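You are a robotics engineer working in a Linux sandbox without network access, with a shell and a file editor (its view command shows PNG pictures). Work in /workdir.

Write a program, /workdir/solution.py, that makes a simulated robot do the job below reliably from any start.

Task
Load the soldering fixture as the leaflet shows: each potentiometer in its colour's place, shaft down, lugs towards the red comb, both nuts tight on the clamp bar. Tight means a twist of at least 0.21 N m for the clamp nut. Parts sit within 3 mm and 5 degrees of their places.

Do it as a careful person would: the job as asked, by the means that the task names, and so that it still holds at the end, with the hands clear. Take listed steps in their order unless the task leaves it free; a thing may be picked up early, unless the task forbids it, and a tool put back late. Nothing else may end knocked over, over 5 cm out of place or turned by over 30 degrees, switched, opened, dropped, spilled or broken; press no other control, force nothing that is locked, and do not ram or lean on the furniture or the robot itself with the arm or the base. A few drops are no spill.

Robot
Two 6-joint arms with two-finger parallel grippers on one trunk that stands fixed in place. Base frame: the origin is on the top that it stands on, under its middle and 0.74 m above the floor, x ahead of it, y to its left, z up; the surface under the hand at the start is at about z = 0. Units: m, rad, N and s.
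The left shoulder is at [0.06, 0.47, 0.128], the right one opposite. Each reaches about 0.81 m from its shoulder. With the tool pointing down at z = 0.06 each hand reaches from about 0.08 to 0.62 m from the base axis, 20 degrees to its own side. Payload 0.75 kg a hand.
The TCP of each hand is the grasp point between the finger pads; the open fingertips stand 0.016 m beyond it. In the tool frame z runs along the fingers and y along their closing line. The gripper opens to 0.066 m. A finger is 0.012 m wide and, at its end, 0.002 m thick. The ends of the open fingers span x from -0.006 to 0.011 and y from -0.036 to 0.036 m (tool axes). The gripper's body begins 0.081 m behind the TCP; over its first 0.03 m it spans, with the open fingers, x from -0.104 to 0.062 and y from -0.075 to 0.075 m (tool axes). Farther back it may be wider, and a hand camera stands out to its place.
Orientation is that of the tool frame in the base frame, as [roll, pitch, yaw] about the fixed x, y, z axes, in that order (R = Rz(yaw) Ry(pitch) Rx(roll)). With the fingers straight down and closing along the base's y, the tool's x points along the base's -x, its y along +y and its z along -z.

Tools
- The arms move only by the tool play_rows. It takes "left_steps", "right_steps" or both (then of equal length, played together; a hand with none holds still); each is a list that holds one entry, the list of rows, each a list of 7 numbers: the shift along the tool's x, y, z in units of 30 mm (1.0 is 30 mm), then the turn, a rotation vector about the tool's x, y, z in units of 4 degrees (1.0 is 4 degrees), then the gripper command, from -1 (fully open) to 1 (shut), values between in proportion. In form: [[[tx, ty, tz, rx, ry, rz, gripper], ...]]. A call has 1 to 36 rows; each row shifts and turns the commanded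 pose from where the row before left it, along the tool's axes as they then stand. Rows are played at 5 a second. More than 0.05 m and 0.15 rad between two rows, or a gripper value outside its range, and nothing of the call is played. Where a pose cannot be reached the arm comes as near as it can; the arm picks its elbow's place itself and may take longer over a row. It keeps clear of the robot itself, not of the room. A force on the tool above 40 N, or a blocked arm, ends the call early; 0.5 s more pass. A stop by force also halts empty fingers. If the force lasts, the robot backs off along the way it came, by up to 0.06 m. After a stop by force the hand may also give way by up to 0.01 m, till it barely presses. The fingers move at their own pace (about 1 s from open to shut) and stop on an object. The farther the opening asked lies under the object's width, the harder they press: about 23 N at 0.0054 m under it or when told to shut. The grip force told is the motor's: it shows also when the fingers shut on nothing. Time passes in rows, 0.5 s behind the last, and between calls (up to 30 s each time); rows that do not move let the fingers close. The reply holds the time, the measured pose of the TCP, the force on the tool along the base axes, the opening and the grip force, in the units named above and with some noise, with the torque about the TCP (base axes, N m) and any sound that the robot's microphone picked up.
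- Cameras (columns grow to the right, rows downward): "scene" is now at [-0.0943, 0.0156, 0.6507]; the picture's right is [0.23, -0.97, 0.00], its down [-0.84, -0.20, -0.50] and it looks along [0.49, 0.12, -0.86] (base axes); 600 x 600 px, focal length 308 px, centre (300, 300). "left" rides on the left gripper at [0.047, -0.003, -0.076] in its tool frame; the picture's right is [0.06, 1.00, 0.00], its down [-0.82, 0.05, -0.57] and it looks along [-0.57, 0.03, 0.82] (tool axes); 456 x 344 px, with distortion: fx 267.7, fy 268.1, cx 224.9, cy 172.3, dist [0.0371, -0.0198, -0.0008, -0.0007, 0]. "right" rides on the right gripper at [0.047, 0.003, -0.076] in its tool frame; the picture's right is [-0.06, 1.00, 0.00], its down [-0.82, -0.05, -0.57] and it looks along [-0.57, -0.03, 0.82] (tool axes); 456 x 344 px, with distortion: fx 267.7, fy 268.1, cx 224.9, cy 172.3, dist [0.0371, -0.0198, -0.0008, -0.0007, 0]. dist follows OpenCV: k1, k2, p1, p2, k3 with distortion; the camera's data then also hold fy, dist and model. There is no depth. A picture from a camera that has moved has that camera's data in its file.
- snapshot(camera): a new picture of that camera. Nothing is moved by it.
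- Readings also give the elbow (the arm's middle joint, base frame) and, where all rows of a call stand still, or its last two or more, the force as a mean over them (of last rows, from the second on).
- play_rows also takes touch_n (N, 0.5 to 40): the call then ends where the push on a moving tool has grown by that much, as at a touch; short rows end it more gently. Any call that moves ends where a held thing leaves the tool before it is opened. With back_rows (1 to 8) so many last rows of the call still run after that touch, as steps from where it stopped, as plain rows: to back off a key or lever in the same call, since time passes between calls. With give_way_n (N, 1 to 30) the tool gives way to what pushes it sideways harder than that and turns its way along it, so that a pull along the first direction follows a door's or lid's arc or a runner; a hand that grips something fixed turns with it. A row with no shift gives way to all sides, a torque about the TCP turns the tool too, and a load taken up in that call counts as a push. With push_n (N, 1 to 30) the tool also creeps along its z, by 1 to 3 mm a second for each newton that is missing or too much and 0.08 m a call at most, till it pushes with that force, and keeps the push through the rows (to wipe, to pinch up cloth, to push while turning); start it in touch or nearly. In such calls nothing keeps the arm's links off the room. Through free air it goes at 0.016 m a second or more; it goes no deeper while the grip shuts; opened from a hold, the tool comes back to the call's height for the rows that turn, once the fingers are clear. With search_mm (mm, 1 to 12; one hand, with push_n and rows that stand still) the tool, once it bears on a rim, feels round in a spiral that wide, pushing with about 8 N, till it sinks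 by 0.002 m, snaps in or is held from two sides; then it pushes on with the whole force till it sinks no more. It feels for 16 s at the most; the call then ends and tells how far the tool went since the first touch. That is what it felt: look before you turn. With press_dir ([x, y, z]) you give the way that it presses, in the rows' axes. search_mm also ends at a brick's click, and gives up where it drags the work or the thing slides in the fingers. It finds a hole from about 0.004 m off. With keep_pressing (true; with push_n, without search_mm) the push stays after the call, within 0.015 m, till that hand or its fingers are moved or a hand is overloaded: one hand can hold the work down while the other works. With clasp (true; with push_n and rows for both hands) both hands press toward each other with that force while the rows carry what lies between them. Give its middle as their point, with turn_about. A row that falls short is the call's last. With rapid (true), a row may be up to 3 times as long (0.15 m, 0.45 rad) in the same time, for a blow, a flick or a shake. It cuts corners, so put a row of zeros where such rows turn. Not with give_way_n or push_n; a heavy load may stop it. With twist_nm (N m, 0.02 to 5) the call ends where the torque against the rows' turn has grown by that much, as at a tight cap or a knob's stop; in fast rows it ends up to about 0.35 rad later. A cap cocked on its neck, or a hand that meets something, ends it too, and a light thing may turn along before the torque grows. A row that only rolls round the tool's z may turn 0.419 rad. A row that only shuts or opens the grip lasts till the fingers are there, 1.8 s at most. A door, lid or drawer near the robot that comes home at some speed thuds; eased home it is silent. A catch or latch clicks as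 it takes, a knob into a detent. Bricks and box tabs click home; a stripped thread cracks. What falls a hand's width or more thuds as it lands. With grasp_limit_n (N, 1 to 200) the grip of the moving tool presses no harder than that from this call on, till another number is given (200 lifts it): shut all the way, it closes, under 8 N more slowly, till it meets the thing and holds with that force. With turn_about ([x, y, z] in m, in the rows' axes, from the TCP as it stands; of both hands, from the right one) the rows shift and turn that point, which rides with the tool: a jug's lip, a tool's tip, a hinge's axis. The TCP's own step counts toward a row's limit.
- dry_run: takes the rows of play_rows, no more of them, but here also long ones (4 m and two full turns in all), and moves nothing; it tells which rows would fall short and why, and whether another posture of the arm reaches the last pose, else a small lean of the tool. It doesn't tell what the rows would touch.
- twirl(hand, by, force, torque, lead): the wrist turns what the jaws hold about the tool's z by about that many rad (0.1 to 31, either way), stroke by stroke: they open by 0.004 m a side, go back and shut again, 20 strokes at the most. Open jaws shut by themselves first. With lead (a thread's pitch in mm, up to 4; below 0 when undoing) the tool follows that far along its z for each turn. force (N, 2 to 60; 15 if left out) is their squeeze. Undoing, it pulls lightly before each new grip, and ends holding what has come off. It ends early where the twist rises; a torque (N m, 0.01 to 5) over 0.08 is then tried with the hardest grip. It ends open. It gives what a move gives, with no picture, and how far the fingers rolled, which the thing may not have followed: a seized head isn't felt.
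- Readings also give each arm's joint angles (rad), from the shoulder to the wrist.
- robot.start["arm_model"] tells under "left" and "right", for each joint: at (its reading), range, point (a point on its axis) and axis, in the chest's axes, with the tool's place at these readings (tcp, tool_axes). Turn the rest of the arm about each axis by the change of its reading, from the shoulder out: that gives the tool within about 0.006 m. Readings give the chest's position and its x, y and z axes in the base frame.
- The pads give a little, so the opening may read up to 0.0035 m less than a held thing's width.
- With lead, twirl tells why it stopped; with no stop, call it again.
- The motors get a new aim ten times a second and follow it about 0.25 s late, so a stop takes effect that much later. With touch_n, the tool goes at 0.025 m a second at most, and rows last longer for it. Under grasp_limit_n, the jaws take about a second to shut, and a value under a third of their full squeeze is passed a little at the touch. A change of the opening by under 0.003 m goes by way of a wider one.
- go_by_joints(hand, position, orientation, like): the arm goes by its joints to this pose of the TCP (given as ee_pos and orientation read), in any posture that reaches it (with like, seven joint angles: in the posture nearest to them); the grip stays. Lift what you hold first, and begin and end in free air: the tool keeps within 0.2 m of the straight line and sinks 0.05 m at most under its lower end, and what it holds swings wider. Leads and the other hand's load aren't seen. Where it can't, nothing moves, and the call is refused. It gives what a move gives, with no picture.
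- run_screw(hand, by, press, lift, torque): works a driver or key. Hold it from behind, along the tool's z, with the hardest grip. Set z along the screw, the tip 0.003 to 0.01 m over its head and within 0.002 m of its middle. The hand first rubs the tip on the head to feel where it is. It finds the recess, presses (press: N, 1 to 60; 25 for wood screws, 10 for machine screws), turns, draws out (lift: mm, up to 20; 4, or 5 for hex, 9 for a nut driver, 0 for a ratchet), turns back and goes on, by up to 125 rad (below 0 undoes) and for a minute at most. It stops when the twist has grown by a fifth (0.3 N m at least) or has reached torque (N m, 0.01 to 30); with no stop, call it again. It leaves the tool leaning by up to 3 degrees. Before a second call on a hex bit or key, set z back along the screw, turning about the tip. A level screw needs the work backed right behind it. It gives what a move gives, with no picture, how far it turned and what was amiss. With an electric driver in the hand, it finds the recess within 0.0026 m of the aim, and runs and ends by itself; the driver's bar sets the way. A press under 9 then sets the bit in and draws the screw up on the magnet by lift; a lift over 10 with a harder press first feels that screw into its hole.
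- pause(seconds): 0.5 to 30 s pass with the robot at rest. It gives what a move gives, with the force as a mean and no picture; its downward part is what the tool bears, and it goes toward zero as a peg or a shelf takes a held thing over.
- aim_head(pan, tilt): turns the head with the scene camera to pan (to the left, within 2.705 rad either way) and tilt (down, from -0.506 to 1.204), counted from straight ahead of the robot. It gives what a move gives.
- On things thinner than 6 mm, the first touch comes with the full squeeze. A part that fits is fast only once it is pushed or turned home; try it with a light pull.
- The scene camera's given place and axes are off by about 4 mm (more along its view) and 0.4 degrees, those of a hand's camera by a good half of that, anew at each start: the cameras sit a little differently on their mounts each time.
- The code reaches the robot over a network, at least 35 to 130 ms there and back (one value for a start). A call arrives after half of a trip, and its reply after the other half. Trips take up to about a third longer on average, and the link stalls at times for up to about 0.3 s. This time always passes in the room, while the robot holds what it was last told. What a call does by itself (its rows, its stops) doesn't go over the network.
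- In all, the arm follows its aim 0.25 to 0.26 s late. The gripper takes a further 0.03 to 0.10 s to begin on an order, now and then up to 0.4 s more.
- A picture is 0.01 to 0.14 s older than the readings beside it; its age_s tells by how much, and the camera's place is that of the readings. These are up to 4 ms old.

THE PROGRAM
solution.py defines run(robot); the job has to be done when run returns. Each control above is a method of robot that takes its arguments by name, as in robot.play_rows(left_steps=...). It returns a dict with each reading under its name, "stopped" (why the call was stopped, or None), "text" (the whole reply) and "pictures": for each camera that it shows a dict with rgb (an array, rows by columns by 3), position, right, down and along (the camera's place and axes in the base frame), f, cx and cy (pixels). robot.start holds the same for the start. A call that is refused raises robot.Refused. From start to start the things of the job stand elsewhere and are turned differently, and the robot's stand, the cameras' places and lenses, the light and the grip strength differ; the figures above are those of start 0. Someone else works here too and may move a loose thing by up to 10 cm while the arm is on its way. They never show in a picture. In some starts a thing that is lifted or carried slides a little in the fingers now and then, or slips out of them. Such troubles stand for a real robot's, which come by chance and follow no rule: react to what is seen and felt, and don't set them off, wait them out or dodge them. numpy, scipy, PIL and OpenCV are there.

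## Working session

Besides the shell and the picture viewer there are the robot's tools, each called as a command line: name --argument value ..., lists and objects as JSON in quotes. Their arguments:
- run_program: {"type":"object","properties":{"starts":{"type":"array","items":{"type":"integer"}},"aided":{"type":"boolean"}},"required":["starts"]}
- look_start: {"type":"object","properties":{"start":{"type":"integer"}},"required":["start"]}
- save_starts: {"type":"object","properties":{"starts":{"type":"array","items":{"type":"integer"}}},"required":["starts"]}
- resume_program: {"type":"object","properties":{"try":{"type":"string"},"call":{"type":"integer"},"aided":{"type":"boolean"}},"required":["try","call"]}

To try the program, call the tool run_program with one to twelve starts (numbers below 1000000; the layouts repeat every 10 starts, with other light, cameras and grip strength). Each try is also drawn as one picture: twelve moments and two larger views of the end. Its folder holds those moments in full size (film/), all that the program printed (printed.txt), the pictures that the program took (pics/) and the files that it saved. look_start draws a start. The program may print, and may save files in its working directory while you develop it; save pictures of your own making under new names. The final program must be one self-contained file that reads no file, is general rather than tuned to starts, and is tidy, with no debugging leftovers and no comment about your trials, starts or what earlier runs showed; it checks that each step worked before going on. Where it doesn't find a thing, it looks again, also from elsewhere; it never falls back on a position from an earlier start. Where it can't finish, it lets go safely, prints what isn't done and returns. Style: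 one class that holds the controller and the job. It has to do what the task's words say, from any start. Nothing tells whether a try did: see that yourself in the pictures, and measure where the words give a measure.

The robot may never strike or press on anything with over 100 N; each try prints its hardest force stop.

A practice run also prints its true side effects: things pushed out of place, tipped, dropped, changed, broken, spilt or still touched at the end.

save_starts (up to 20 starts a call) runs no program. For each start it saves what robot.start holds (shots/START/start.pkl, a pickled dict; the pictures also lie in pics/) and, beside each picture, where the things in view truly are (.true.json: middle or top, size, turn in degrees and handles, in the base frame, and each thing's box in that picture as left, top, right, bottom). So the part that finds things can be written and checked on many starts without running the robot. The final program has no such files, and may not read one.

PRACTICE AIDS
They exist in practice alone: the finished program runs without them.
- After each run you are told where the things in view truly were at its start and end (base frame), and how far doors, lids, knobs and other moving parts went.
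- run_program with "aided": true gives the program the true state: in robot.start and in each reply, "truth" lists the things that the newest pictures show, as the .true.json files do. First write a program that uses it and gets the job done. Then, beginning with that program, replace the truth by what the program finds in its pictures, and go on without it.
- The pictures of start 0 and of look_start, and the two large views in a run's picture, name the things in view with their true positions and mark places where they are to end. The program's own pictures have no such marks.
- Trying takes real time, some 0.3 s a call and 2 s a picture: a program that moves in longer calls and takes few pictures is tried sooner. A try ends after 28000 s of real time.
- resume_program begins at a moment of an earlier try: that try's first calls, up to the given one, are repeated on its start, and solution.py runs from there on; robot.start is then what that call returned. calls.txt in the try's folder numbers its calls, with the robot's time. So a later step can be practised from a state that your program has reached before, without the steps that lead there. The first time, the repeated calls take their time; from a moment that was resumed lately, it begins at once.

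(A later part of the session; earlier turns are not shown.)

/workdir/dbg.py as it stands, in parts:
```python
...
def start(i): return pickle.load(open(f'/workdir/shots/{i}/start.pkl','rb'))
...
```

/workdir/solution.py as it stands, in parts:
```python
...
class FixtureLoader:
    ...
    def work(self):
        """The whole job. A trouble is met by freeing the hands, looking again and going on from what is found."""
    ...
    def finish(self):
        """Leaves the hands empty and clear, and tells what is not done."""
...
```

```bash
cd /workdir && cat src/60_job.py && cat dev.py full.py drop3.py build.py
```

```text
    # ------------------------------------------------------------------ the job

    @staticmethod
    def steps():
        """The leaflet's steps: the part, what it sits on and how, the height at which it enters, the tool's most lean."""
        def step(label, kind, base, place, rise, yaws=(0,), lean=30):
            seats = [frame(np.multiply(place, MM), (0, 0, yaw * DEG)) for yaw in yaws]
            return SimpleNamespace(label=label, kind=kind, base=base, seats=seats, rise=rise * MM, lean=lean,
                                   part=None, seat=None, turned=0, done=False)
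        clamp_seat, stud = NEST_TOP + POT_TOP - SHAFT, STUD_TOP - PLATE_TOP
        nut_seat = clamp_seat + CLAMP_TOP
        listed = [step("the nest bar", "nest", "plate", (0, 0, PLATE_TOP), stud),
                  step("the comb", "comb", "plate", (0, PIN_Y, PLATE_TOP), PIN_TOP - PLATE_TOP, (0, 180))]
        listed += [step(f"the {colour} potentiometer for place {k + 1}", colour, "nest", (x, 0, NEST_TOP - SHAFT), SHAFT, lean=50)
                   for colour in COLOURS for k, x in enumerate(PLACES_X) if PLACE_COLOURS[k] == colour]
        listed.append(step("the clamp bar", "clamp", "nest", (0, 0, clamp_seat), stud - clamp_seat, (0, 180)))
        left, right = (step(f"the {side} nut", "nut", "nest", (-s * STUD_X, 0, nut_seat), stud - nut_seat, range(0, 360, 90), 0)
                       for side, s in SIDE.items())
        return listed + [left, right, SimpleNamespace(label="tightening the nuts", kind="twist", nuts=(right, left), done=False)]

    def open_step(self):
        return next((step for step in self.todo if not step.done), None)

    def find_fixture(self):
        """Finds the fixture and all about it, if need be with the arms out of the way and the head turned."""
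        start = self.note(self.robot.start)
        for hand in SIDE:
            self.fit_fingers(self.make_view(hand, start["pictures"][hand]))
        view = self.make_view("scene", start["pictures"]["scene"])
        gazes = [(0.25, 0.85), (-0.15, 1.05), (0.65, 1.05), (0.25, 1.05)]
        while not self.find_block(view, "plate"):
            if not gazes:
                raise RuntimeError("the fixture's plate is not in sight")
            self.park_both()
            pan, tilt = gazes.pop()
            self.note(self.robot.aim_head(pan=pan, tilt=tilt))
            view = self.view("scene")
        self.put("plate", "plate", self.pose("plate"), [0] * 6)
        self.find_leaflet(view)
        self.find_block(view, "rack")
        self.park_both()
        self.survey()

    def loose(self, *kinds):
        return [name for name in self.named(*kinds) if not self.things[name].seated]

    def tries(self, name):
        """How often a part has been gone for where it lies."""
        return sum(np.linalg.norm(place - self.pose(name)[:2, 3]) < 0.03 for place in self.tried)

    def choose(self, kind):
        """The loose part of a kind to take next: one that lies on the fixture, else one little tried and near."""
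        if not self.loose(kind):
            self.seek(kind)
        name = min(self.loose(kind), key=lambda name: (self.tries(name) - 2 * self.on_fixture(name),
                                                       np.linalg.norm((self.pose(name) - self.tool("left"))[:2, 3])))
        self.tried.append(self.pose(name)[:2, 3])
        return name

    def fetch(self, step):
        """Takes up a part for a step, by way of the table if it must be turned over or handed across."""
        name = None
        for _ in range(10):
            if name not in self.things:
                name = self.choose(step.kind)
            if name in self.unexamined():
                self.examine(name)
            if move := self.plan(name, step):
                self.carry_out(name, move)
                if move.seat is not None:
                    return name, move.seat
            elif not (other := self.blocker(name, step)):
                self.grab(name)
            elif other in self.unexamined():
                self.examine(other)
            elif self.things[other].kind == step.kind and not self.tries(other):
                name = other
            else:
                self.move_aside(other)
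        raise RuntimeError(f"{step.label} does not come to hand")

    def adopt(self, step):
        """Takes a loose part that a close look shows to sit on this step's seat as loaded."""
        for name in self.loose(step.kind):
            if name in self.things and self.on_fixture(name):
                if name in self.unexamined():
                    self.examine(name)
                for seat in step.seats:
                    if self.sits(name, step, seat):
                        self.note_seated(name, step, seat)
                        return True
        return False

    def load(self, step):
        """Does one step, or what is left of it."""
        if not step.part and not self.loose(step.kind):
            self.seek(step.kind)
        if step.kind == "nut" and step.part:
            self.visit_nut(step)
        elif step.kind == "nut" or not self.adopt(step):
            self.clear_fixture(step)
            name, seat = self.fetch(step)
            self.insert(name, step, seat)
            if step.kind == "nut":
                self.start_nut(name, step)
                self.grip("left", self.wide(name))
            else:
                self.seat(name, step, seat)
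        if step.kind == "nut":
            self.run_down(step)
        step.done = True

    def inspect(self, *kinds):
        """The steps of these kinds whose parts, seen from close by along the fixture, do not sit right."""
        steps, best = [step for step in self.todo if step.kind in kinds], Counter()
        for step in steps:
            self.note_seated(step.part, step, step.seat)
        self.park("right")
        for x in (-95, 0, 95):
            self.face("left", apply(self.pose("plate"), (x * MM, 0, 0.04)), 0.16, (0, -30, 30, -60), skip=list(self.things))
            best |= self.look([self.view("left")])
        return [step for step in steps if best[step.part] < self.MATCH or not self.sits(step.part, step, step.seat)]

    def on_fixture(self, name):
        x, y, _ = apply(inverse(self.pose("plate")) @ self.pose(name), self.shapes[self.things[name].kind].cloud).T / MM
        return np.any((np.abs(x) < 158) & (-76 < y) & (y < 22))

    def clear_fixture(self, step):
        """Takes loose parts that have come to lie on the fixture to the table, the highest first, but for those that
        this step uses. Before the clamp bar covers the potentiometers, it checks them all."""
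        for name in sorted(self.loose(*set(WIDTH) - ({step.kind} - {"clamp"})), key=lambda name: -self.pose(name)[2, 3]):
            if name in self.things and self.on_fixture(name):
                self.move_aside(name)
        if step.kind == "clamp" and (wrong := self.inspect(*COLOURS)):
            for each in wrong:
                self.unseat(each)
            raise RuntimeError(f"{wrong[0].label} does not sit right")

    def free_hand(self, hand):
        """After a trouble: opens an empty hand, sets down what a hand still holds, and lifts it clear."""
        arm, name = self.arms[hand], self.load_of(hand)
        if name and arm.opening < 5 * MM:
            self.forget(name)
        elif name:
            self.set_aside(name)
        if arm.grip > 0.99:
            self.grip(hand, max(arm.opening + 0.008, 0.025))
        if (low := 0.11 - self.tool(hand)[2, 3]) > 0:
            self.lift(hand, low)

    def recover(self):
        """Frees both hands and looks over the bench anew."""
        self.note(self.robot.pause(seconds=1))
        for hand in SIDE:
            self.free_hand(hand)
        self.park_both()
        self.survey()

    def advance(self):
        """Does the next thing that is open."""
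        step = self.open_step()
        if self.uncalibrated:
            self.calibrate(self.uncalibrated[0])
            self.uncalibrated.pop(0)
        elif step.kind == "twist":
            self.tighten_both(step.nuts)
            step.done = True
        else:
            self.load(step)

    def work(self):
        """The whole job. A trouble is met by freeing the hands, looking again and going on from what is found."""
        troubles, upset = defaultdict(list), False
        self.find_fixture()
        while self.open_step() and len(self.setbacks) < 10:
            try:
                if upset:
                    self.recover()
                upset = False
                self.advance()
            except (RuntimeError, self.robot.Refused) as trouble:
                print("trouble:", trouble)
                troubles[sum(step.done for step in self.todo)].append(self.goal)
                upset = True
            self.setbacks = troubles[sum(step.done for step in self.todo)]
        if not self.open_step():
            for step in self.inspect("clamp", "nut"):
                step.done = False

    def finish(self):
        """Leaves the hands empty and clear, and tells what is not done."""
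        for action, hand in product((self.free_hand, self.park), ("right", "left")):
            try:
                action(hand)
            except (RuntimeError, self.robot.Refused) as trouble:
                print("trouble:", trouble)
        undone = dict.fromkeys(step.label for step in self.todo if not step.done)
        print("Not done: " + ", ".join(undone) if undone else "The fixture is loaded and both nuts are tight.")


def run(robot):
    loader = FixtureLoader(robot)
    try:
        loader.work()
    except (RuntimeError, robot.Refused) as trouble:
        print("trouble:", trouble)
    loader.finish()

# ---------------------------------------------------------------- development only
import pickle, time, os, traceback, functools
np.set_printoptions(precision=2, suppress=True, linewidth=200)
class Recorder:
    def __init__(self, robot, start=None, calls=0):
        self._r = robot; self.log = []; self.start = start or robot.start; self.Refused = robot.Refused; self.calls = calls; self.t = 0; self.last = robot.start; self.slip = None
    def __getattr__(self, name):
        f = getattr(self._r, name)
        def call(**k):
            self.calls += 1; hit = False
            if name == 'play_rows' and self.slip and self.slip[0] + '_steps' in k:
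                hand, when, width = self.slip; rows = [list(x) for x in k[hand + '_steps'][0]]; i = max(int((when - self.t) / 0.2), 0)
                if i < len(rows) and rows[i][6] > 0.99:
                    rows = (rows + [[0] * 6 + [1]] * 8)[:i + 7][-36:] if i + 7 <= 36 else rows[:29] + [[0] * 6 + [1]] * 7; i = len(rows) - 7
                    for x in rows[i:i + 3]: x[6] = 1 - 2 * (width + 0.0015) / 0.066
                    for x in rows[i + 4:]: x[:6] = [0] * 6
                    k = {hand + '_steps': [rows]}; hit = True; self.slip = None
            try: r = f(**k)
            except self.Refused as e:
                self.log.append((name, k, {'refused': str(e)})); print('REFUSED', name, e); raise
            if hit: r = dict(r, stopped='FAULT: the held thing left the tool'); print('FAULT at', r[hand + '_ee_pos'], r[hand + '_opening'])
            self.t = r.get('t', self.t)
            if 't' in r: self.last = r
            if r.get('stopped') or name == 'twirl' or 'sound' in r.get('text', '') or 'heard' in r.get('text', ''):
                print('   !!', name, [l for l in r['text'].splitlines() if not l.startswith(('left_', 'right_', 'chest', 'head', 'left joints', 'right joints'))])
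            self.log.append((name, k, r)); return r
        return call
    def save(self):
        pickle.dump((self.start, self.log), open('log.pkl', 'wb'))
def overlay(L, view, sc=2):
    im = cv2.resize((255*(view.rgb.clip(0,255)/255)**0.7).astype(np.uint8)[...,::-1], None, fx=sc, fy=sc, interpolation=cv2.INTER_CUBIC)
    for e in L.edges:
        if e.view is view:
            for i, p in enumerate(e.pixel):
                ok = e.trust[i] > 0.2 and abs(e.miss[i]) < e.rough[i]
                cv2.circle(im, tuple(np.int32(((p+.5)*sc-.5)*16).tolist()), 12, (0,255,0) if ok else (0,0,255), -1, cv2.LINE_AA, 4)
    return im
def mm(T): 
    t = twist_of(T); return ' '.join(f'{v:.2f}' for v in np.r_[t[:3]*1e3, t[3:]/DEG])
class Dev(FixtureLoader):
    fits = 0
    def say(self, *a): print(f'[{self.robot.calls} {self.robot.t:.0f}s]', *a, flush=True)
    def view(self, camera):
        v = super().view(camera); v.call = self.robot.calls; return v
    def fit(self, views, names, *s):
        before = {h: self.tool(h) for h in SIDE}; loc = {n: self.local_pose(n) for n in names if self.things[n].hand}
        m = super().fit(views, names, *s); self.fits += 1
        cams = [v.camera for v in views]
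        self.say('  fit', self.fits, cams, {k: round(float(x), 2) for k, x in m.items()},
                 *[f'd{h[0]} {mm(inverse(before[h]) @ self.tool(h))}' for h in SIDE if h in cams],
                 *[f'| in hand {mm(inverse(p) @ self.local_pose(n))}' for n, p in loc.items() if 'finger' not in n])
        for v in views: cv2.imwrite(f'f{self.fits:03d}_{v.camera}.jpg', overlay(self, v), [cv2.IMWRITE_JPEG_QUALITY, 88])
        return m
    def glide(self, hand, path, touching=False):
        super().glide(hand, path, touching)
        self.say('  glide', hand[0], len(path), 'touch' if touching else '', 'dq', (self.arms[hand].q - path[-1])*1e3, 'miss mm', ((self.tool(hand) - self.tool(hand, path[-1]))[:3, 3])*1e3, 'F', self.robot.last[hand + '_wrist_force'])
    def settle(self, hand, key, goal, tolerance):
        r = super().settle(hand, key, goal, tolerance); self.say(' settled', mm(inverse(goal) @ self.tool(hand) @ key)); return r
    def line(self, hand, pose, pace=0.012, touching=False):
        super().line(hand, pose, pace, touching); n = self.load_of(hand)
        if touching and n: self.say(' touched', n, mm(inverse(pose @ self.local_pose(n)) @ self.pose(n)), 'z', round(self.pose(n)[2, 3]*1e3, 1), 'push', self.arms[hand].push)
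    def release(self, name, pose):
        self.say('release', name, mm(inverse(pose) @ self.pose(name))); super().release(name, pose)
    def grip(self, hand, opening):
        super().grip(hand, opening); self.say('  grip', hand, opening, self.arms[hand].opening, self.robot.last[hand + '_grip_force'])
    def plan(self, name, step, skip=()):
        t = time.time(); m = super().plan(name, step, skip)
        if m is None or skip: self.say('plan', name, skip, bool(m), round(time.time() - t, 1)); return m
        self.to_seat = m.seat is not None
        self.say('plan', name, mm(self.pose(name)), m.hand, 'grasp', mm(m.grasp.pose), 'seat' if m.seat is not None else 'spot ' + mm(m.spot) if m.spot is not None else f'DRAG {m.way}' if m.way is not None else 'TURN', round(time.time() - t, 1)); return m
    def meeting(self, name):
        t = time.time(); p, k = super().meeting(name); self.say('MEETING', mm(p), 'grasp', mm(grasps(name)[k].pose), round(time.time() - t, 1)); return p, k
    def identify_bar(self, views, name):
        r = super().identify_bar(views, name); self.say('identify', name, r, 'q', self.quarter(name), apply(self.pose(name), (0, 0, HEIGHT[name] * MM / 2)) * 1e3, Rotation.from_matrix(self.pose(name)[:3, :3]).as_euler('xyz') / DEG); return r
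    def best_pattern(self, view, kind, height, skip):
        s, p = super().best_pattern(view, kind, height, skip); self.say('  pattern', view.camera, kind, round(s, 2), mm(p)); return s, p
    def route(self, hand, goal, margin, scatter):
        t = time.time(); r = super().route(hand, goal, margin, scatter)
        self.say('  route', hand, margin, r and len(r), self.tool(hand, goal)[:3, 3]*1e3, goal, round(time.time() - t, 1)); return r
    faults = None
    def clasp(self, hand, name, grasp):
        super().clasp(hand, name, grasp); kind = self.things[name].kind
        if self.faults and self.faults.get(kind) and getattr(self, 'to_seat', 0) and self.tool(hand)[2, 3] < 0.06:
            self.robot.slip = (hand, self.robot.t + self.faults[kind].pop(0), self.arms[hand].opening + 0.0008)
    def went_in(self, name, entry, cameras):
        self.robot.slip = None; return super().went_in(name, entry, cameras)
    def checkpoint(self, tag):
        d = {k: v for k, v in self.__dict__.items() if k not in ('robot', 'shapes', 'surface', 'edges')}
        pickle.dump((self.robot.start, self.robot.calls, d), open(f'cp_{self.robot.calls}.pkl', 'wb')); self.say('CHECKPOINT', tag, self.robot.calls)
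    def advance(self):
        self.checkpoint('advance %d' % sum(s.done for s in self.todo)); self.robot.save(); super().advance()
    def recover(self):
        self.checkpoint('recover'); self.robot.save(); super().recover()
    def find_fixture(self):
        if 'plate' not in self.things: super().find_fixture()
    def blocker(self, name, step):
        r = super().blocker(name, step); self.say('BLOCKER', name, r); return r
    def catch_thread(self):
        r = super().catch_thread(); self.say('CATCH', r); return r
    def feel_stroke(self):
        n = len(self.robot.log); r = super().feel_stroke()
        self.say('STROKE', r, ' '.join('%.2f/%.1f' % (x['left_wrist_torque'][2], x['left_opening']*1e3) for _, _, x in self.robot.log[n:])); return r
    def sits(self, name, step, seat):
        r = super().sits(name, step, seat); self.say('SITS', name, r, mm(inverse(self.pose(step.base) @ seat) @ self.pose(name))); return r
    def survey(self):
        super().survey(); self.say('SURVEY', {n: (self.pose(n)[:3, 3]*1e3).round().tolist() for n, t in self.things.items() if not t.seated})
    def identify(self, views, name):
        r = super().identify(views, name); self.say('identify', name, r, mm(self.pose(name))); return r
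def revive(robot, path):
    start, calls, d = pickle.load(open(path, 'rb')); R = Recorder(robot, start, calls); L = Dev(R); L.__dict__.update(d); return L
def run(robot):
    import sys, contextlib
    with open('out.txt', 'w') as f, contextlib.redirect_stdout(f):
        L = revive(robot, RESUME(robot) if callable(RESUME) else RESUME) if RESUME else Dev(Recorder(robot))
        try: experiment(L)
        except Exception: print(traceback.format_exc())
        L.robot.save()
    print(''.join(l[:110].rstrip() + '\n' for l in open('out.txt') if l.startswith(('trouble', 'Not done', 'The fix', 'Traceback', 'REFUSED', 'FAULT')))[-700:])
RESUME=None
def experiment(L):
    print('wall',time.strftime('%X'))
    try: L.work()
    except (RuntimeError, L.robot.Refused) as e: print('trouble:',e)
    L.finish();print('wall',time.strftime('%X'))
RESUME=None
def attempt(L,f,*a):
    try: f(*a); return True
    except (RuntimeError, L.robot.Refused) as e: print('trouble:',e); return False
def nut_truth(L):
    t=L.robot.snapshot(camera='scene')['truth'];t=t['things'] if isinstance(t,dict) else t
    return [x for x in t if 'clamp nut' in x['name']]
def closeups(L,old):
    new=nut_truth(L);L.checkpoint('scene nut')
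    moved=[x for x in new if all(np.linalg.norm(np.subtract(x['centre'],o['centre']))>0.004 for o in old)]
    print('FAULT NUT',[(x['centre'],x['yaw'],x['tilt']) for x in moved],len(new))
    for x in moved[:1]:
        for k in range(2):
            if attempt(L,lambda: L.face('left',np.array(x['centre']),0.145,skip=L.named(*COLOURS,'nut'),anew=bool(k))):
                L.look([L.view('left')]);L.checkpoint('close nut')
    L.park_both()
def experiment(L):
    rng=np.random.default_rng(int(abs(L.robot.start['pictures']['scene']['position'][0])*1e6))
    nuts=[s for s in L.todo if s.kind=='nut'];L.todo=L.todo[:2];Dev.inspect=lambda *k:[]
    L.faults={'nest':[rng.uniform(5,17)],'comb':[rng.uniform(3,14)]}
    attempt(L,L.work)
    if not L.open_step():
        L.setbacks=[];L.park_both()
        for step in nuts:
            old=nut_truth(L);L.faults={'nut':[rng.uniform(1.5,8)]}
            def go():
                name,seat=L.fetch(step);L.travel('left',L.carrying(name,shift(z=step.rise+0.014)@L.pose('nest')@seat))
                for _ in range(9): L.play('left',[L.arms['left'].aim]*5)
            attempt(L,go);L.robot.slip=None;attempt(L,L.recover);attempt(L,closeups,L,old)
    L.finish()
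import sys,glob
s=''.join(open(f).read() for f in sorted(glob.glob('/workdir/src/[0-9]*.py')))
for f in sys.argv[1:]: s+='\n'+open(f).read()
compile(s,'s','exec');open('/workdir/solution.py','w').write(s)
```

```bash
cd /workdir && cat > drop4.py <<'EOF'
RESUME=None
def experiment(L):
    rng=np.random.default_rng(int(abs(L.robot.start['pictures']['scene']['position'][0])*1e6))
    L.faults={'clamp':[rng.uniform(3,16)],('green','blue')[rng.integers(2)]:[rng.uniform(1,7)]}
    print('wall',time.strftime('%X'),L.faults)
    try: L.work()
    except (RuntimeError, L.robot.Refused) as e: print('trouble:',e)
    L.finish();print('wall',time.strftime('%X'))
EOF
python build.py dev.py drop4.py && python -m pyflakes solution.py 2>/dev/null | head; grep -n "FAULT" dev.py | head -3; cat ev.py
```

```text
22:            if hit: r = dict(r, stopped='FAULT: the held thing left the tool'); print('FAULT at', r[hand + '_ee_pos'], r[hand + '_opening'])
119:    print(''.join(l[:110].rstrip() + '\n' for l in open('out.txt') if l.startswith(('trouble', 'Not done', 'The fix', 'Traceback', 'REFUSED', 'FAULT')))[-700:])
import sys,re
for run in sys.argv[1:]:
    print('==',run)
    for l in open(f'runs/{run.replace("_","_start") if "start" not in run else run}/out.txt'):
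        if re.search(r'^trouble|^FAULT|^Not done|^The fix|Traceback|REFUSED| identify |MEETING| plan .*(TURN|DRAG|spot|seat)|BLOCKER| pattern .*blank|!!',l):
            l=re.sub(r'(-?\d+)\.\d\d\b',r'\1',l) if ' plan ' in l or 'MEETING' in l or 'identify' in l else l
            print(re.sub(r' +',' ',l.rstrip())[:150])
```

run_program --starts '[61,62,63,64,65,66,67,68,69,70]'

```text
start 61: the program ran to its end; ended at 1607 s after 1019 calls; force stops 0; side effects: none; picture: runs/049_start61/film.png
truly, at the start (base frame, m): nest bar middle [0.224, -0.045, 0.013], turned 4.0 degrees; clamp bar middle [0.252, -0.11, 0.007], turned 0.0 degrees; lead comb middle [0.315, -0.159, 0.014], turned -4.0 degrees; green potentiometer middle [0.193, 0.241, 0.016], turned -79.0 degrees; green potentiometer middle [0.412, 0.235, 0.016], turned -93.0 degrees; blue potentiometer middle [0.292, 0.531, 0.016], turned 51.0 degrees; green potentiometer middle [0.197, 0.316, 0.016], turned 99.0 degrees; blue potentiometer middle [0.348, 0.576, 0.016], turned -82.0 degrees; blue potentiometer middle [0.154, 0.377, 0.016], turned 43.0 degrees; green potentiometer middle [0.199, 0.165, 0.016], turned -40.0 degrees; blue potentiometer middle [0.377, 0.332, 0.016], turned -28.0 degrees; clamp nut middle [0.375, 0.018, 0.008], turned -26.0 degrees; clamp nut middle [0.364, 0.128, 0.008], turned 135.0 degrees; thumb nut middle [0.403, -0.418, 0.008], turned 90.0 degrees; thumb nut middle [0.338, -0.418, 0.008], turned 90.0 degrees; potentiometer rack middle [0.288, 0.455, 0.012], turned -90.0 degrees
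truly, at the end (base frame, m): nest bar middle [0.298, 0.179, 0.025], turned -90.0 degrees; clamp bar middle [0.299, 0.18, 0.053], turned 90.0 degrees; lead comb middle [0.233, 0.18, 0.026], turned -90.0 degrees; green potentiometer middle [0.292, 0.102, 0.03], turned -91.0 degrees; blue potentiometer middle [0.292, 0.071, 0.03], turned -90.0 degrees; blue potentiometer middle [0.293, 0.133, 0.03], turned -90.0 degrees; clamp nut middle [0.298, 0.038, 0.067], turned 134.0 degrees; clamp nut middle [0.298, 0.322, 0.067], turned -132.0 degrees; spacer middle [0.273, -0.418, 0.017], turned 90.0 degrees; potentiometer rack middle [0.288, 0.455, 0.012], turned -90.0 degrees; thumb nut middle [0.338, -0.418, 0.008], turned 90.0 degrees; thumb nut middle [0.403, -0.418, 0.008], turned 90.0 degrees; dimmer board middle [0.308, -0.315, 0.029], turned 0.0 degrees; spacer middle [0.208, -0.418, 0.017], turned 90.0 degrees; dimmer panel middle [0.398, -0.61, 0.024], turned -90.0 degrees; dimmer case middle [0.243, -0.61, 0.032], turned -90.0 degrees
trouble: the nest bar did not go in
trouble: a green part was not where it had been seen
trouble: the left fingers did not shut on their part
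FAULT at [0.3006, 0.222, 0.088] 0.0
trouble: the left arm stopped: FAULT: the held thing left the tool
trouble: a blue part was not where it had been seen
FAULT at [0.2995, 0.1847, 0.0978] 0.0
trouble: the left arm stopped: FAULT: the held thing left the tool
The fixture is loaded and both nuts are tight.

start 62: the program ran to its end; ended at 1807 s after 1087 calls; force stops 0; side effects: none; picture: runs/049_start62/film.png
truly, at the start (base frame, m): nest bar middle [0.404, -0.125, 0.013], turned 0.0 degrees; clamp bar middle [0.349, -0.182, 0.007], turned -5.0 degrees; lead comb middle [0.34, -0.265, 0.014], turned 169.0 degrees; green potentiometer middle [0.335, 0.329, 0.016], turned -86.0 degrees; green potentiometer middle [0.198, 0.544, 0.016], turned -38.0 degrees; blue potentiometer middle [0.44, 0.184, 0.016], turned 149.0 degrees; green potentiometer middle [0.451, 0.461, 0.016], turned 59.0 degrees; blue potentiometer middle [0.162, 0.268, 0.016], turned 48.0 degrees; blue potentiometer middle [0.092, 0.336, 0.016], turned 16.0 degrees; green potentiometer middle [0.19, 0.143, 0.016], turned -56.0 degrees; blue potentiometer middle [0.43, 0.312, 0.016], turned 55.0 degrees; clamp nut middle [0.327, -0.067, 0.008], turned -106.0 degrees; clamp nut middle [0.395, 0.019, 0.008], turned -21.0 degrees; thumb nut middle [0.403, -0.468, 0.008], turned 90.0 degrees; thumb nut middle [0.338, -0.468, 0.008], turned 90.0 degrees; spacer middle [0.273, -0.468, 0.017], turned 90.0 degrees
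truly, at the end (base frame, m): nest bar middle [0.299, 0.129, 0.025], turned -90.0 degrees; clamp bar middle [0.299, 0.129, 0.053], turned -90.0 degrees; lead comb middle [0.233, 0.13, 0.026], turned -90.0 degrees; green potentiometer middle [0.293, 0.206, 0.03], turned -90.0 degrees; green potentiometer middle [0.293, 0.052, 0.03], turned -90.0 degrees; blue potentiometer middle [0.293, 0.176, 0.03], turned -91.0 degrees; blue potentiometer middle [0.293, 0.082, 0.03], turned -90.0 degrees; green potentiometer middle [0.292, 0.238, 0.03], turned -90.0 degrees; blue potentiometer middle [0.293, 0.021, 0.03], turned -90.0 degrees; clamp nut middle [0.298, -0.012, 0.067], turned 70.0 degrees; clamp nut middle [0.298, 0.272, 0.067], turned 159.0 degrees; dimmer board middle [0.308, -0.365, 0.029], turned 0.0 degrees; potentiometer rack middle [0.288, 0.405, 0.012], turned -90.0 degrees; spacer middle [0.273, -0.468, 0.017], turned 90.0 degrees; thumb nut middle [0.338, -0.468, 0.008], turned 90.0 degrees; thumb nut middle [0.403, -0.468, 0.008], turned 90.0 degrees
trouble: a green part was not where it had been seen
trouble: the green part has been moved
trouble: a green part was not where it had been seen
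FAULT at [0.3557, 0.1713, 0.1501] 0.0
trouble: the left arm stopped: FAULT: the held thing left the tool
trouble: the blue potentiometer for place 3 did not go in
trouble: the blue part has shifted in the fingers
FAULT at [0.2982, 0.1343, 0.096] 0.0
trouble: the left arm stopped: FAULT: the held thing left the tool
The fixture is loaded and both nuts are tight.

start 63: the program ran to its end; ended at 1209 s after 736 calls; force stops 0; side effects: none; picture: runs/049_start63/film.png
truly, at the start (base frame, m): nest bar middle [0.194, -0.091, 0.013], turned -179.0 degrees; clamp bar middle [0.132, -0.176, 0.007], turned -3.0 degrees; lead comb middle [0.291, -0.245, 0.014], turned 3.0 degrees; green potentiometer middle [0.552, 0.407, 0.016], turned 24.0 degrees; green potentiometer middle [0.308, 0.35, 0.02], turned 99.0 degrees; blue potentiometer middle [0.129, 0.078, 0.016], turned -98.0 degrees; green potentiometer middle [0.357, 0.516, 0.016], turned 78.0 degrees; blue potentiometer middle [0.381, 0.218, 0.016], turned -108.0 degrees; blue potentiometer middle [0.28, 0.299, 0.02], turned -148.0 degrees; green potentiometer middle [0.342, 0.291, 0.016], turned -17.0 degrees; blue potentiometer middle [0.133, 0.307, 0.016], turned 105.0 degrees; clamp nut middle [0.419, 0.29, 0.008], turned 19.0 degrees; clamp nut middle [0.399, -0.055, 0.008], turned 60.0 degrees; thumb nut middle [0.403, -0.468, 0.008], turned 90.0 degrees; thumb nut middle [0.338, -0.468, 0.008], turned 90.0 degrees; spacer middle [0.273, -0.468, 0.017], turned 90.0 degrees
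truly, at the end (base frame, m): nest bar middle [0.298, 0.13, 0.025], turned -90.0 degrees; clamp bar middle [0.299, 0.13, 0.053], turned -90.0 degrees; lead comb middle [0.233, 0.13, 0.026], turned 90.0 degrees; green potentiometer middle [0.293, 0.053, 0.03], turned -90.0 degrees; green potentiometer middle [0.292, 0.207, 0.03], turned -90.0 degrees; blue potentiometer middle [0.292, 0.176, 0.03], turned -90.0 degrees; blue potentiometer middle [0.293, 0.114, 0.03], turned -90.0 degrees; blue potentiometer middle [0.293, 0.083, 0.03], turned -90.0 degrees; green potentiometer middle [0.292, 0.238, 0.03], turned -90.0 degrees; blue potentiometer middle [0.293, 0.021, 0.03], turned -90.0 degrees; clamp nut middle [0.298, -0.012, 0.067], turned 116.0 degrees; clamp nut middle [0.298, 0.272, 0.067], turned -24.0 degrees; dimmer board middle [0.308, -0.365, 0.029], turned 0.0 degrees; potentiometer rack middle [0.288, 0.405, 0.012], turned -90.0 degrees; spacer middle [0.273, -0.468, 0.017], turned 90.0 degrees; thumb nut middle [0.338, -0.468, 0.008], turned 90.0 degrees
FAULT at [0.3016, 0.1765, 0.0804] 0.0
trouble: the left arm stopped: FAULT: the held thing left the tool
FAULT at [0.3028, 0.1382, 0.0958] 0.0
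trouble: the left arm stopped: FAULT: the held thing left the tool
The fixture is loaded and both nuts are tight.

start 64: the program ran to its end; ended at 1206 s after 643 calls; force stops 0; side effects: none; picture: runs/049_start64/film.png
truly, at the start (base frame, m): nest bar middle [0.339, -0.12, 0.013], turned 2.0 degrees; clamp bar middle [0.272, -0.066, 0.007], turned 2.0 degrees; lead comb middle [0.306, -0.244, 0.014], turned 12.0 degrees; green potentiometer middle [0.344, 0.346, 0.016], turned -176.0 degrees; green potentiometer middle [0.191, 0.301, 0.016], turned 46.0 degrees; blue potentiometer middle [0.255, 0.105, 0.016], turned 8.0 degrees; green potentiometer middle [0.439, 0.493, 0.016], turned 122.0 degrees; blue potentiometer middle [0.323, 0.327, 0.016], turned -72.0 degrees; blue potentiometer middle [0.445, 0.282, 0.016], turned -66.0 degrees; green potentiometer middle [0.432, 0.229, 0.016], turned -100.0 degrees; blue potentiometer middle [0.472, 0.125, 0.016], turned -5.0 degrees; clamp nut middle [0.423, 0.097, 0.008], turned 33.0 degrees; clamp nut middle [0.17, 0.2, 0.008], turned -111.0 degrees; thumb nut middle [0.388, -0.468, 0.008], turned 90.0 degrees; spacer middle [0.323, -0.468, 0.017], turned 90.0 degrees; thumb nut middle [0.453, -0.468, 0.008], turned 90.0 degrees
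truly, at the end (base frame, m): nest bar middle [0.348, 0.129, 0.025], turned -90.0 degrees; clamp bar middle [0.335, 0.033, 0.05], turned -166.0 degrees; lead comb middle [0.283, 0.13, 0.026], turned -90.0 degrees; green potentiometer middle [0.343, 0.207, 0.03], turned -90.0 degrees; green potentiometer middle [0.343, 0.145, 0.03], turned -90.0 degrees; blue potentiometer middle [0.342, 0.176, 0.03], turned -90.0 degrees; green potentiometer middle [0.342, 0.051, 0.032], turned -75.0 degrees; blue potentiometer middle [0.342, 0.02, 0.03], turned -90.0 degrees; blue potentiometer middle [0.342, 0.083, 0.03], turned -90.0 degrees; green potentiometer middle [0.343, 0.238, 0.03], turned -91.0 degrees; blue potentiometer middle [0.342, 0.114, 0.03], turned -90.0 degrees; clamp nut middle [0.423, 0.097, 0.008], turned 33.0 degrees; clamp nut middle [0.17, 0.2, 0.008], turned -111.0 degrees; dimmer board middle [0.358, -0.365, 0.029], turned 0.0 degrees; spacer middle [0.323, -0.468, 0.017], turned 90.0 degrees; potentiometer rack middle [0.285, 0.447, 0.012], turned -70.0 degrees
ft arm stopped: FAULT: the held thing left the tool
trouble: the blue part has been moved
trouble: a blue part was not where it had been seen
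FAULT at [0.3285, 0.0699, 0.1389] 0.0
trouble: the left arm stopped: FAULT: the held thing left the tool
trouble: the clamp part has been moved
trouble: a clamp part was not where it had been seen
trouble: no hand can move the clamp part
trouble: no hand can move the clamp part
trouble: no hand can move the clamp part
trouble: no hand can move the clamp part
trouble: no hand can move the clamp part
trouble: no hand can move the clamp part
trouble: no hand can move the clamp part
Not done: the clamp bar, the left nut, the right nut, tightening the nuts

start 65: the program ran to its end; ended at 1405 s after 940 calls; force stops 0; side effects: none; picture: runs/049_start65/film.png
truly, at the start (base frame, m): nest bar middle [0.321, -0.101, 0.013], turned -3.0 degrees; clamp bar middle [0.33, -0.146, 0.007], turned -180.0 degrees; lead comb middle [0.36, -0.234, 0.014], turned 24.0 degrees; green potentiometer middle [0.179, 0.236, 0.016], turned -158.0 degrees; green potentiometer middle [0.341, 0.518, 0.016], turned -62.0 degrees; blue potentiometer middle [0.448, 0.172, 0.016], turned 20.0 degrees; green potentiometer middle [0.349, 0.308, 0.016], turned 143.0 degrees; blue potentiometer middle [0.173, 0.3, 0.016], turned -22.0 degrees; blue potentiometer middle [0.476, 0.366, 0.016], turned 170.0 degrees; green potentiometer middle [0.387, 0.034, 0.016], turned -58.0 degrees; blue potentiometer middle [0.399, 0.113, 0.016], turned -57.0 degrees; clamp nut middle [0.168, 0.129, 0.008], turned -9.0 degrees; clamp nut middle [0.471, 0.062, 0.008], turned -13.0 degrees; potentiometer rack middle [0.338, 0.405, 0.012], turned -90.0 degrees; dimmer board middle [0.358, -0.365, 0.029], turned 0.0 degrees; fixture leaflet middle [0.626, 0.146, 0.133], turned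 -91.0 degrees
truly, at the end (base frame, m): nest bar middle [0.349, 0.13, 0.025], turned -90.0 degrees; clamp bar middle [0.349, 0.13, 0.053], turned 90.0 degrees; lead comb middle [0.282, 0.13, 0.026], turned -90.0 degrees; green potentiometer middle [0.343, 0.052, 0.03], turned -90.0 degrees; blue potentiometer middle [0.342, 0.114, 0.03], turned -90.0 degrees; blue potentiometer middle [0.343, 0.083, 0.03], turned -90.0 degrees; blue potentiometer middle [0.342, 0.021, 0.03], turned -90.0 degrees; clamp nut middle [0.348, 0.272, 0.067], turned -173.0 degrees; clamp nut middle [0.348, -0.012, 0.067], turned 176.0 degrees; potentiometer rack middle [0.338, 0.405, 0.012], turned -90.0 degrees; dimmer board middle [0.358, -0.365, 0.029], turned 0.0 degrees; spacer middle [0.323, -0.468, 0.017], turned 90.0 degrees; spacer middle [0.258, -0.468, 0.017], turned 90.0 degrees; thumb nut middle [0.388, -0.468, 0.008], turned 90.0 degrees; thumb nut middle [0.453, -0.468, 0.008], turned 90.0 degrees; dimmer case middle [0.293, -0.66, 0.032], turned -90.0 degrees
FAULT at [0.3445, 0.1707, 0.0844] 0.0175
trouble: the left arm stopped: FAULT: the held thing left the tool
FAULT at [0.2565, 0.0943, 0.1531] 0.0
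trouble: the left arm stopped: FAULT: the held thing left the tool
The fixture is loaded and both nuts are tight.

start 66: the program ran to its end; ended at 1131 s after 580 calls; force stops 0; side effects: none; picture: runs/049_start66/film.png
truly, at the start (base frame, m): nest bar middle [0.307, -0.072, 0.013], turned 7.0 degrees; clamp bar middle [0.323, -0.14, 0.007], turned 2.0 degrees; lead comb middle [0.287, -0.215, 0.014], turned -1.0 degrees; green potentiometer middle [0.451, 0.31, 0.016], turned 14.0 degrees; green potentiometer middle [0.097, 0.157, 0.016], turned 153.0 degrees; blue potentiometer middle [0.167, 0.332, 0.016], turned -28.0 degrees; green potentiometer middle [0.441, 0.018, 0.016], turned 0.0 degrees; blue potentiometer middle [0.505, 0.413, 0.016], turned -91.0 degrees; blue potentiometer middle [0.396, 0.321, 0.016], turned 41.0 degrees; green potentiometer middle [0.447, 0.198, 0.016], turned 35.0 degrees; blue potentiometer middle [0.242, 0.496, 0.016], turned 176.0 degrees; clamp nut middle [0.433, 0.094, 0.008], turned -96.0 degrees; clamp nut middle [0.198, 0.16, 0.008], turned 136.0 degrees; potentiometer rack middle [0.338, 0.405, 0.012], turned -90.0 degrees; fixture leaflet middle [0.599, 0.134, 0.133], turned -87.0 degrees; dimmer board middle [0.358, -0.365, 0.029], turned 0.0 degrees
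truly, at the end (base frame, m): nest bar middle [0.348, 0.129, 0.025], turned -90.0 degrees; clamp bar middle [0.348, 0.13, 0.053], turned -90.0 degrees; lead comb middle [0.283, 0.13, 0.026], turned 90.0 degrees; green potentiometer middle [0.342, 0.238, 0.03], turned -89.0 degrees; green potentiometer middle [0.342, 0.207, 0.03], turned -90.0 degrees; green potentiometer middle [0.342, 0.144, 0.03], turned -90.0 degrees; blue potentiometer middle [0.343, 0.02, 0.03], turned -90.0 degrees; clamp nut middle [0.433, 0.094, 0.008], turned -96.0 degrees; clamp nut middle [0.198, 0.16, 0.008], turned 136.0 degrees; potentiometer rack middle [0.338, 0.405, 0.012], turned -90.0 degrees; dimmer board middle [0.358, -0.365, 0.029], turned 0.0 degrees; spacer middle [0.323, -0.468, 0.017], turned 90.0 degrees; spacer middle [0.258, -0.468, 0.017], turned 90.0 degrees; thumb nut middle [0.388, -0.468, 0.008], turned 90.0 degrees; thumb nut middle [0.453, -0.468, 0.008], turned 90.0 degrees; dimmer case middle [0.293, -0.66, 0.032], turned -90.0 degrees
ULT at [0.349, 0.1331, 0.095] 0.0
trouble: the left arm stopped: FAULT: the held thing left the tool
trouble: the green potentiometer for place 1 does not sit right
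trouble: a green part was not where it had been seen
trouble: a green part was not where it had been seen
trouble: a green part was not where it had been seen
trouble: a green part was not where it had been seen
trouble: a green part was not where it had been seen
trouble: a green part was not where it had been seen
trouble: a green part was not where it had been seen
trouble: a green part was not where it had been seen
Not done: the green potentiometer for place 1, the green potentiometer for place 2, the green potentiometer fo

start 67: the program ran to its end; ended at 1020 s after 577 calls; force stops 0; side effects: none; picture: runs/049_start67/film.png
truly, at the start (base frame, m): nest bar middle [0.306, -0.049, 0.013], turned -6.0 degrees; clamp bar middle [0.36, -0.114, 0.007], turned -2.0 degrees; lead comb middle [0.367, -0.156, 0.014], turned 1.0 degrees; green potentiometer middle [0.437, 0.322, 0.016], turned 146.0 degrees; green potentiometer middle [0.193, 0.469, 0.016], turned -24.0 degrees; blue potentiometer middle [0.492, 0.278, 0.016], turned 9.0 degrees; green potentiometer middle [0.227, 0.565, 0.016], turned 143.0 degrees; blue potentiometer middle [0.462, 0.448, 0.016], turned 77.0 degrees; blue potentiometer middle [0.47, 0.191, 0.016], turned -147.0 degrees; green potentiometer middle [0.166, 0.33, 0.016], turned 102.0 degrees; clamp nut middle [0.15, 0.171, 0.008], turned 57.0 degrees; clamp nut middle [0.365, -0.223, 0.008], turned 153.0 degrees; thumb nut middle [0.388, -0.418, 0.008], turned 90.0 degrees; spacer middle [0.323, -0.418, 0.017], turned 90.0 degrees; thumb nut middle [0.453, -0.418, 0.008], turned 90.0 degrees; spacer middle [0.258, -0.418, 0.017], turned 90.0 degrees
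truly, at the end (base frame, m): nest bar middle [0.349, 0.179, 0.025], turned -90.0 degrees; clamp bar middle [0.32, 0.142, 0.051], turned -132.0 degrees; lead comb middle [0.283, 0.18, 0.026], turned -90.0 degrees; green potentiometer middle [0.343, 0.257, 0.03], turned -89.0 degrees; green potentiometer middle [0.343, 0.194, 0.03], turned -90.0 degrees; blue potentiometer middle [0.343, 0.133, 0.03], turned -90.0 degrees; green potentiometer middle [0.342, 0.101, 0.03], turned -90.0 degrees; blue potentiometer middle [0.343, 0.226, 0.03], turned -90.0 degrees; blue potentiometer middle [0.343, 0.163, 0.03], turned -90.0 degrees; green potentiometer middle [0.343, 0.288, 0.03], turned -90.0 degrees; blue potentiometer middle [0.342, 0.071, 0.03], turned -90.0 degrees; clamp nut middle [0.15, 0.171, 0.008], turned 57.0 degrees; clamp nut middle [0.365, -0.223, 0.008], turned 153.0 degrees; spacer middle [0.323, -0.418, 0.017], turned 90.0 degrees; potentiometer rack middle [0.338, 0.455, 0.012], turned -90.0 degrees; spacer middle [0.258, -0.418, 0.017], turned 90.0 degrees
topped: FAULT: the held thing left the tool
FAULT at [0.3428, 0.1683, 0.1066] 0.0
trouble: the left arm stopped: FAULT: the held thing left the tool
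trouble: a clamp part was not where it had been seen
trouble: a clamp part was not where it had been seen
trouble: a clamp part was not where it had been seen
trouble: a clamp part was not where it had been seen
trouble: a clamp part was not where it had been seen
trouble: a clamp part was not where it had been seen
trouble: a clamp part was not where it had been seen
trouble: a clamp part was not where it had been seen
trouble: a clamp part was not where it had been seen
Not done: the clamp bar, the left nut, the right nut, tightening the nuts

start 68: the program ran to its end; ended at 2263 s after 1326 calls; force stops 0; side effects: none; picture: runs/049_start68/film.png
truly, at the start (base frame, m): nest bar middle [0.263, -0.116, 0.013], turned -1.0 degrees; clamp bar middle [0.293, -0.173, 0.007], turned 4.0 degrees; lead comb middle [0.341, -0.227, 0.014], turned -178.0 degrees; green potentiometer middle [0.1, 0.209, 0.016], turned -79.0 degrees; green potentiometer middle [0.316, 0.497, 0.016], turned 124.0 degrees; blue potentiometer middle [0.416, 0.293, 0.016], turned 110.0 degrees; green potentiometer middle [0.428, 0.186, 0.016], turned -167.0 degrees; blue potentiometer middle [0.175, 0.152, 0.016], turned -172.0 degrees; blue potentiometer middle [0.435, 0.429, 0.016], turned 26.0 degrees; green potentiometer middle [0.367, 0.313, 0.016], turned -60.0 degrees; blue potentiometer middle [0.414, 0.038, 0.016], turned -50.0 degrees; clamp nut middle [0.156, 0.296, 0.008], turned 12.0 degrees; clamp nut middle [0.159, 0.001, 0.008], turned 83.0 degrees; potentiometer rack middle [0.288, 0.405, 0.012], turned -90.0 degrees; fixture leaflet middle [0.582, 0.13, 0.133], turned -90.0 degrees; diode box middle [0.553, 0.528, 0.021], turned -92.0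 degrees
truly, at the end (base frame, m): nest bar middle [0.299, 0.13, 0.025], turned -90.0 degrees; clamp bar middle [0.299, 0.13, 0.053], turned -90.0 degrees; lead comb middle [0.233, 0.13, 0.026], turned 90.0 degrees; green potentiometer middle [0.293, 0.052, 0.03], turned -90.0 degrees; blue potentiometer middle [0.293, 0.083, 0.03], turned -90.0 degrees; blue potentiometer middle [0.293, 0.114, 0.03], turned -89.0 degrees; blue potentiometer middle [0.293, 0.022, 0.03], turned -90.0 degrees; clamp nut middle [0.298, -0.012, 0.067], turned -178.0 degrees; clamp nut middle [0.298, 0.272, 0.067], turned -98.0 degrees; dimmer board middle [0.308, -0.365, 0.029], turned 0.0 degrees; potentiometer rack middle [0.288, 0.405, 0.012], turned -90.0 degrees; spacer middle [0.273, -0.468, 0.017], turned 90.0 degrees; thumb nut middle [0.338, -0.468, 0.008], turned 90.0 degrees; thumb nut middle [0.403, -0.468, 0.008], turned 90.0 degrees; spacer middle [0.208, -0.468, 0.017], turned 90.0 degrees; eyelet box middle [0.558, -0.372, 0.028], turned -94.0 degrees
: a green part was not where it had been seen
trouble: a green part was not where it had been seen
FAULT at [0.2996, 0.1752, 0.0865] 0.0
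trouble: the left arm stopped: FAULT: the held thing left the tool
trouble: a blue part was not where it had been seen
trouble: the blue part has been moved
trouble: a blue part was not where it had been seen
trouble: the green potentiometer for place 1 does not sit right
FAULT at [0.2454, 0.0921, 0.1312] 0.0
trouble: the left arm stopped: FAULT: the held thing left the tool
trouble: the clamp bar did not go in
trouble: the green potentiometer for place 4 does not sit right
trouble: the clamp bar did not go in
The fixture is loaded and both nuts are tight.

start 69: the program ran to its end; ended at 1676 s after 1033 calls; force stops 0; side effects: none; picture: runs/049_start69/film.png
truly, at the start (base frame, m): nest bar middle [0.259, -0.085, 0.013], turned -12.0 degrees; clamp bar middle [0.244, -0.18, 0.007], turned -8.0 degrees; lead comb middle [0.285, -0.262, 0.014], turned -2.0 degrees; green potentiometer middle [0.254, 0.522, 0.016], turned 112.0 degrees; green potentiometer middle [0.556, 0.381, 0.016], turned -153.0 degrees; blue potentiometer middle [0.417, 0.258, 0.016], turned -105.0 degrees; green potentiometer middle [0.4, 0.188, 0.016], turned 15.0 degrees; blue potentiometer middle [0.31, 0.472, 0.016], turned -8.0 degrees; blue potentiometer middle [0.164, 0.118, 0.016], turned 121.0 degrees; green potentiometer middle [0.409, 0.496, 0.016], turned 20.0 degrees; blue potentiometer middle [0.461, 0.257, 0.016], turned -18.0 degrees; clamp nut middle [0.455, 0.322, 0.008], turned -88.0 degrees; clamp nut middle [0.472, 0.104, 0.008], turned -176.0 degrees; thumb nut middle [0.388, -0.468, 0.008], turned 90.0 degrees; spacer middle [0.323, -0.468, 0.017], turned 90.0 degrees; thumb nut middle [0.453, -0.468, 0.008], turned 90.0 degrees
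truly, at the end (base frame, m): nest bar middle [0.348, 0.129, 0.025], turned -90.0 degrees; clamp bar middle [0.349, 0.129, 0.053], turned -90.0 degrees; lead comb middle [0.283, 0.13, 0.026], turned -90.0 degrees; green potentiometer middle [0.342, 0.052, 0.03], turned -90.0 degrees; blue potentiometer middle [0.342, 0.02, 0.03], turned -90.0 degrees; blue potentiometer middle [0.342, 0.083, 0.03], turned -90.0 degrees; clamp nut middle [0.348, 0.272, 0.067], turned 92.0 degrees; clamp nut middle [0.348, -0.012, 0.067], turned -86.0 degrees; potentiometer rack middle [0.338, 0.405, 0.012], turned -90.0 degrees; spacer middle [0.323, -0.468, 0.017], turned 90.0 degrees; dimmer board middle [0.358, -0.365, 0.029], turned 0.0 degrees; spacer middle [0.258, -0.468, 0.017], turned 90.0 degrees; thumb nut middle [0.388, -0.468, 0.008], turned 90.0 degrees; thumb nut middle [0.453, -0.468, 0.008], turned 90.0 degrees; dimmer case middle [0.293, -0.66, 0.032], turned -90.0 degrees; dimmer panel middle [0.448, -0.66, 0.024], turned -90.0 degrees
FAULT at [0.3911, 0.2011, 0.1327] 0.0
trouble: the left arm stopped: FAULT: the held thing left the tool
FAULT at [0.3479, 0.1304, 0.0981] 0.0
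trouble: the left arm stopped: FAULT: the held thing left the tool
trouble: no hand can move the clamp part
trouble: the clamp part has been moved
trouble: the clamp bar did not go in
The fixture is loaded and both nuts are tight.

start 70: the program ran to its end; ended at 1248 s after 793 calls; force stops 0; side effects: none; picture: runs/049_start70/film.png
truly, at the start (base frame, m): nest bar middle [0.205, -0.105, 0.013], turned -4.0 degrees; clamp bar middle [0.225, -0.197, 0.007], turned 13.0 degrees; lead comb middle [0.294, -0.278, 0.014], turned -177.0 degrees; green potentiometer middle [0.141, 0.342, 0.016], turned 21.0 degrees; green potentiometer middle [0.395, 0.313, 0.016], turned 61.0 degrees; blue potentiometer middle [0.352, 0.523, 0.016], turned 94.0 degrees; green potentiometer middle [0.389, 0.175, 0.016], turned 38.0 degrees; blue potentiometer middle [0.44, 0.332, 0.016], turned -13.0 degrees; blue potentiometer middle [0.343, 0.28, 0.016], turned 44.0 degrees; green potentiometer middle [0.247, 0.542, 0.016], turned 86.0 degrees; blue potentiometer middle [0.157, 0.233, 0.016], turned -151.0 degrees; clamp nut middle [0.138, 0.082, 0.008], turned 68.0 degrees; clamp nut middle [0.377, 0.122, 0.008], turned 94.0 degrees; thumb nut middle [0.403, -0.468, 0.008], turned 90.0 degrees; thumb nut middle [0.338, -0.468, 0.008], turned 90.0 degrees; spacer middle [0.273, -0.468, 0.017], turned 90.0 degrees
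truly, at the end (base frame, m): nest bar middle [0.299, 0.129, 0.025], turned -90.0 degrees; clamp bar middle [0.298, 0.13, 0.053], turned -90.0 degrees; lead comb middle [0.233, 0.13, 0.026], turned -90.0 degrees; green potentiometer middle [0.292, 0.207, 0.03], turned -90.0 degrees; blue potentiometer middle [0.293, 0.021, 0.03], turned -90.0 degrees; green potentiometer middle [0.293, 0.238, 0.03], turned -90.0 degrees; blue potentiometer middle [0.293, 0.082, 0.03], turned -90.0 degrees; blue potentiometer middle [0.293, 0.114, 0.03], turned -90.0 degrees; green potentiometer middle [0.293, 0.052, 0.03], turned -94.0 degrees; blue potentiometer middle [0.293, 0.176, 0.03], turned -90.0 degrees; clamp nut middle [0.298, -0.012, 0.067], turned -63.0 degrees; clamp nut middle [0.298, 0.272, 0.067], turned -150.0 degrees; potentiometer rack middle [0.288, 0.405, 0.012], turned -90.0 degrees; dimmer board middle [0.308, -0.365, 0.029], turned 0.0 degrees; spacer middle [0.273, -0.468, 0.017], turned 90.0 degrees; thumb nut middle [0.338, -0.468, 0.008], turned 90.0 degrees
FAULT at [0.3025, 0.1813, 0.0817] 0.0
trouble: the left arm stopped: FAULT: the held thing left the tool
FAULT at [0.3022, 0.1386, 0.0942] 0.0
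trouble: the left arm stopped: FAULT: the held thing left the tool
The fixture is loaded and both nuts are tight.
```

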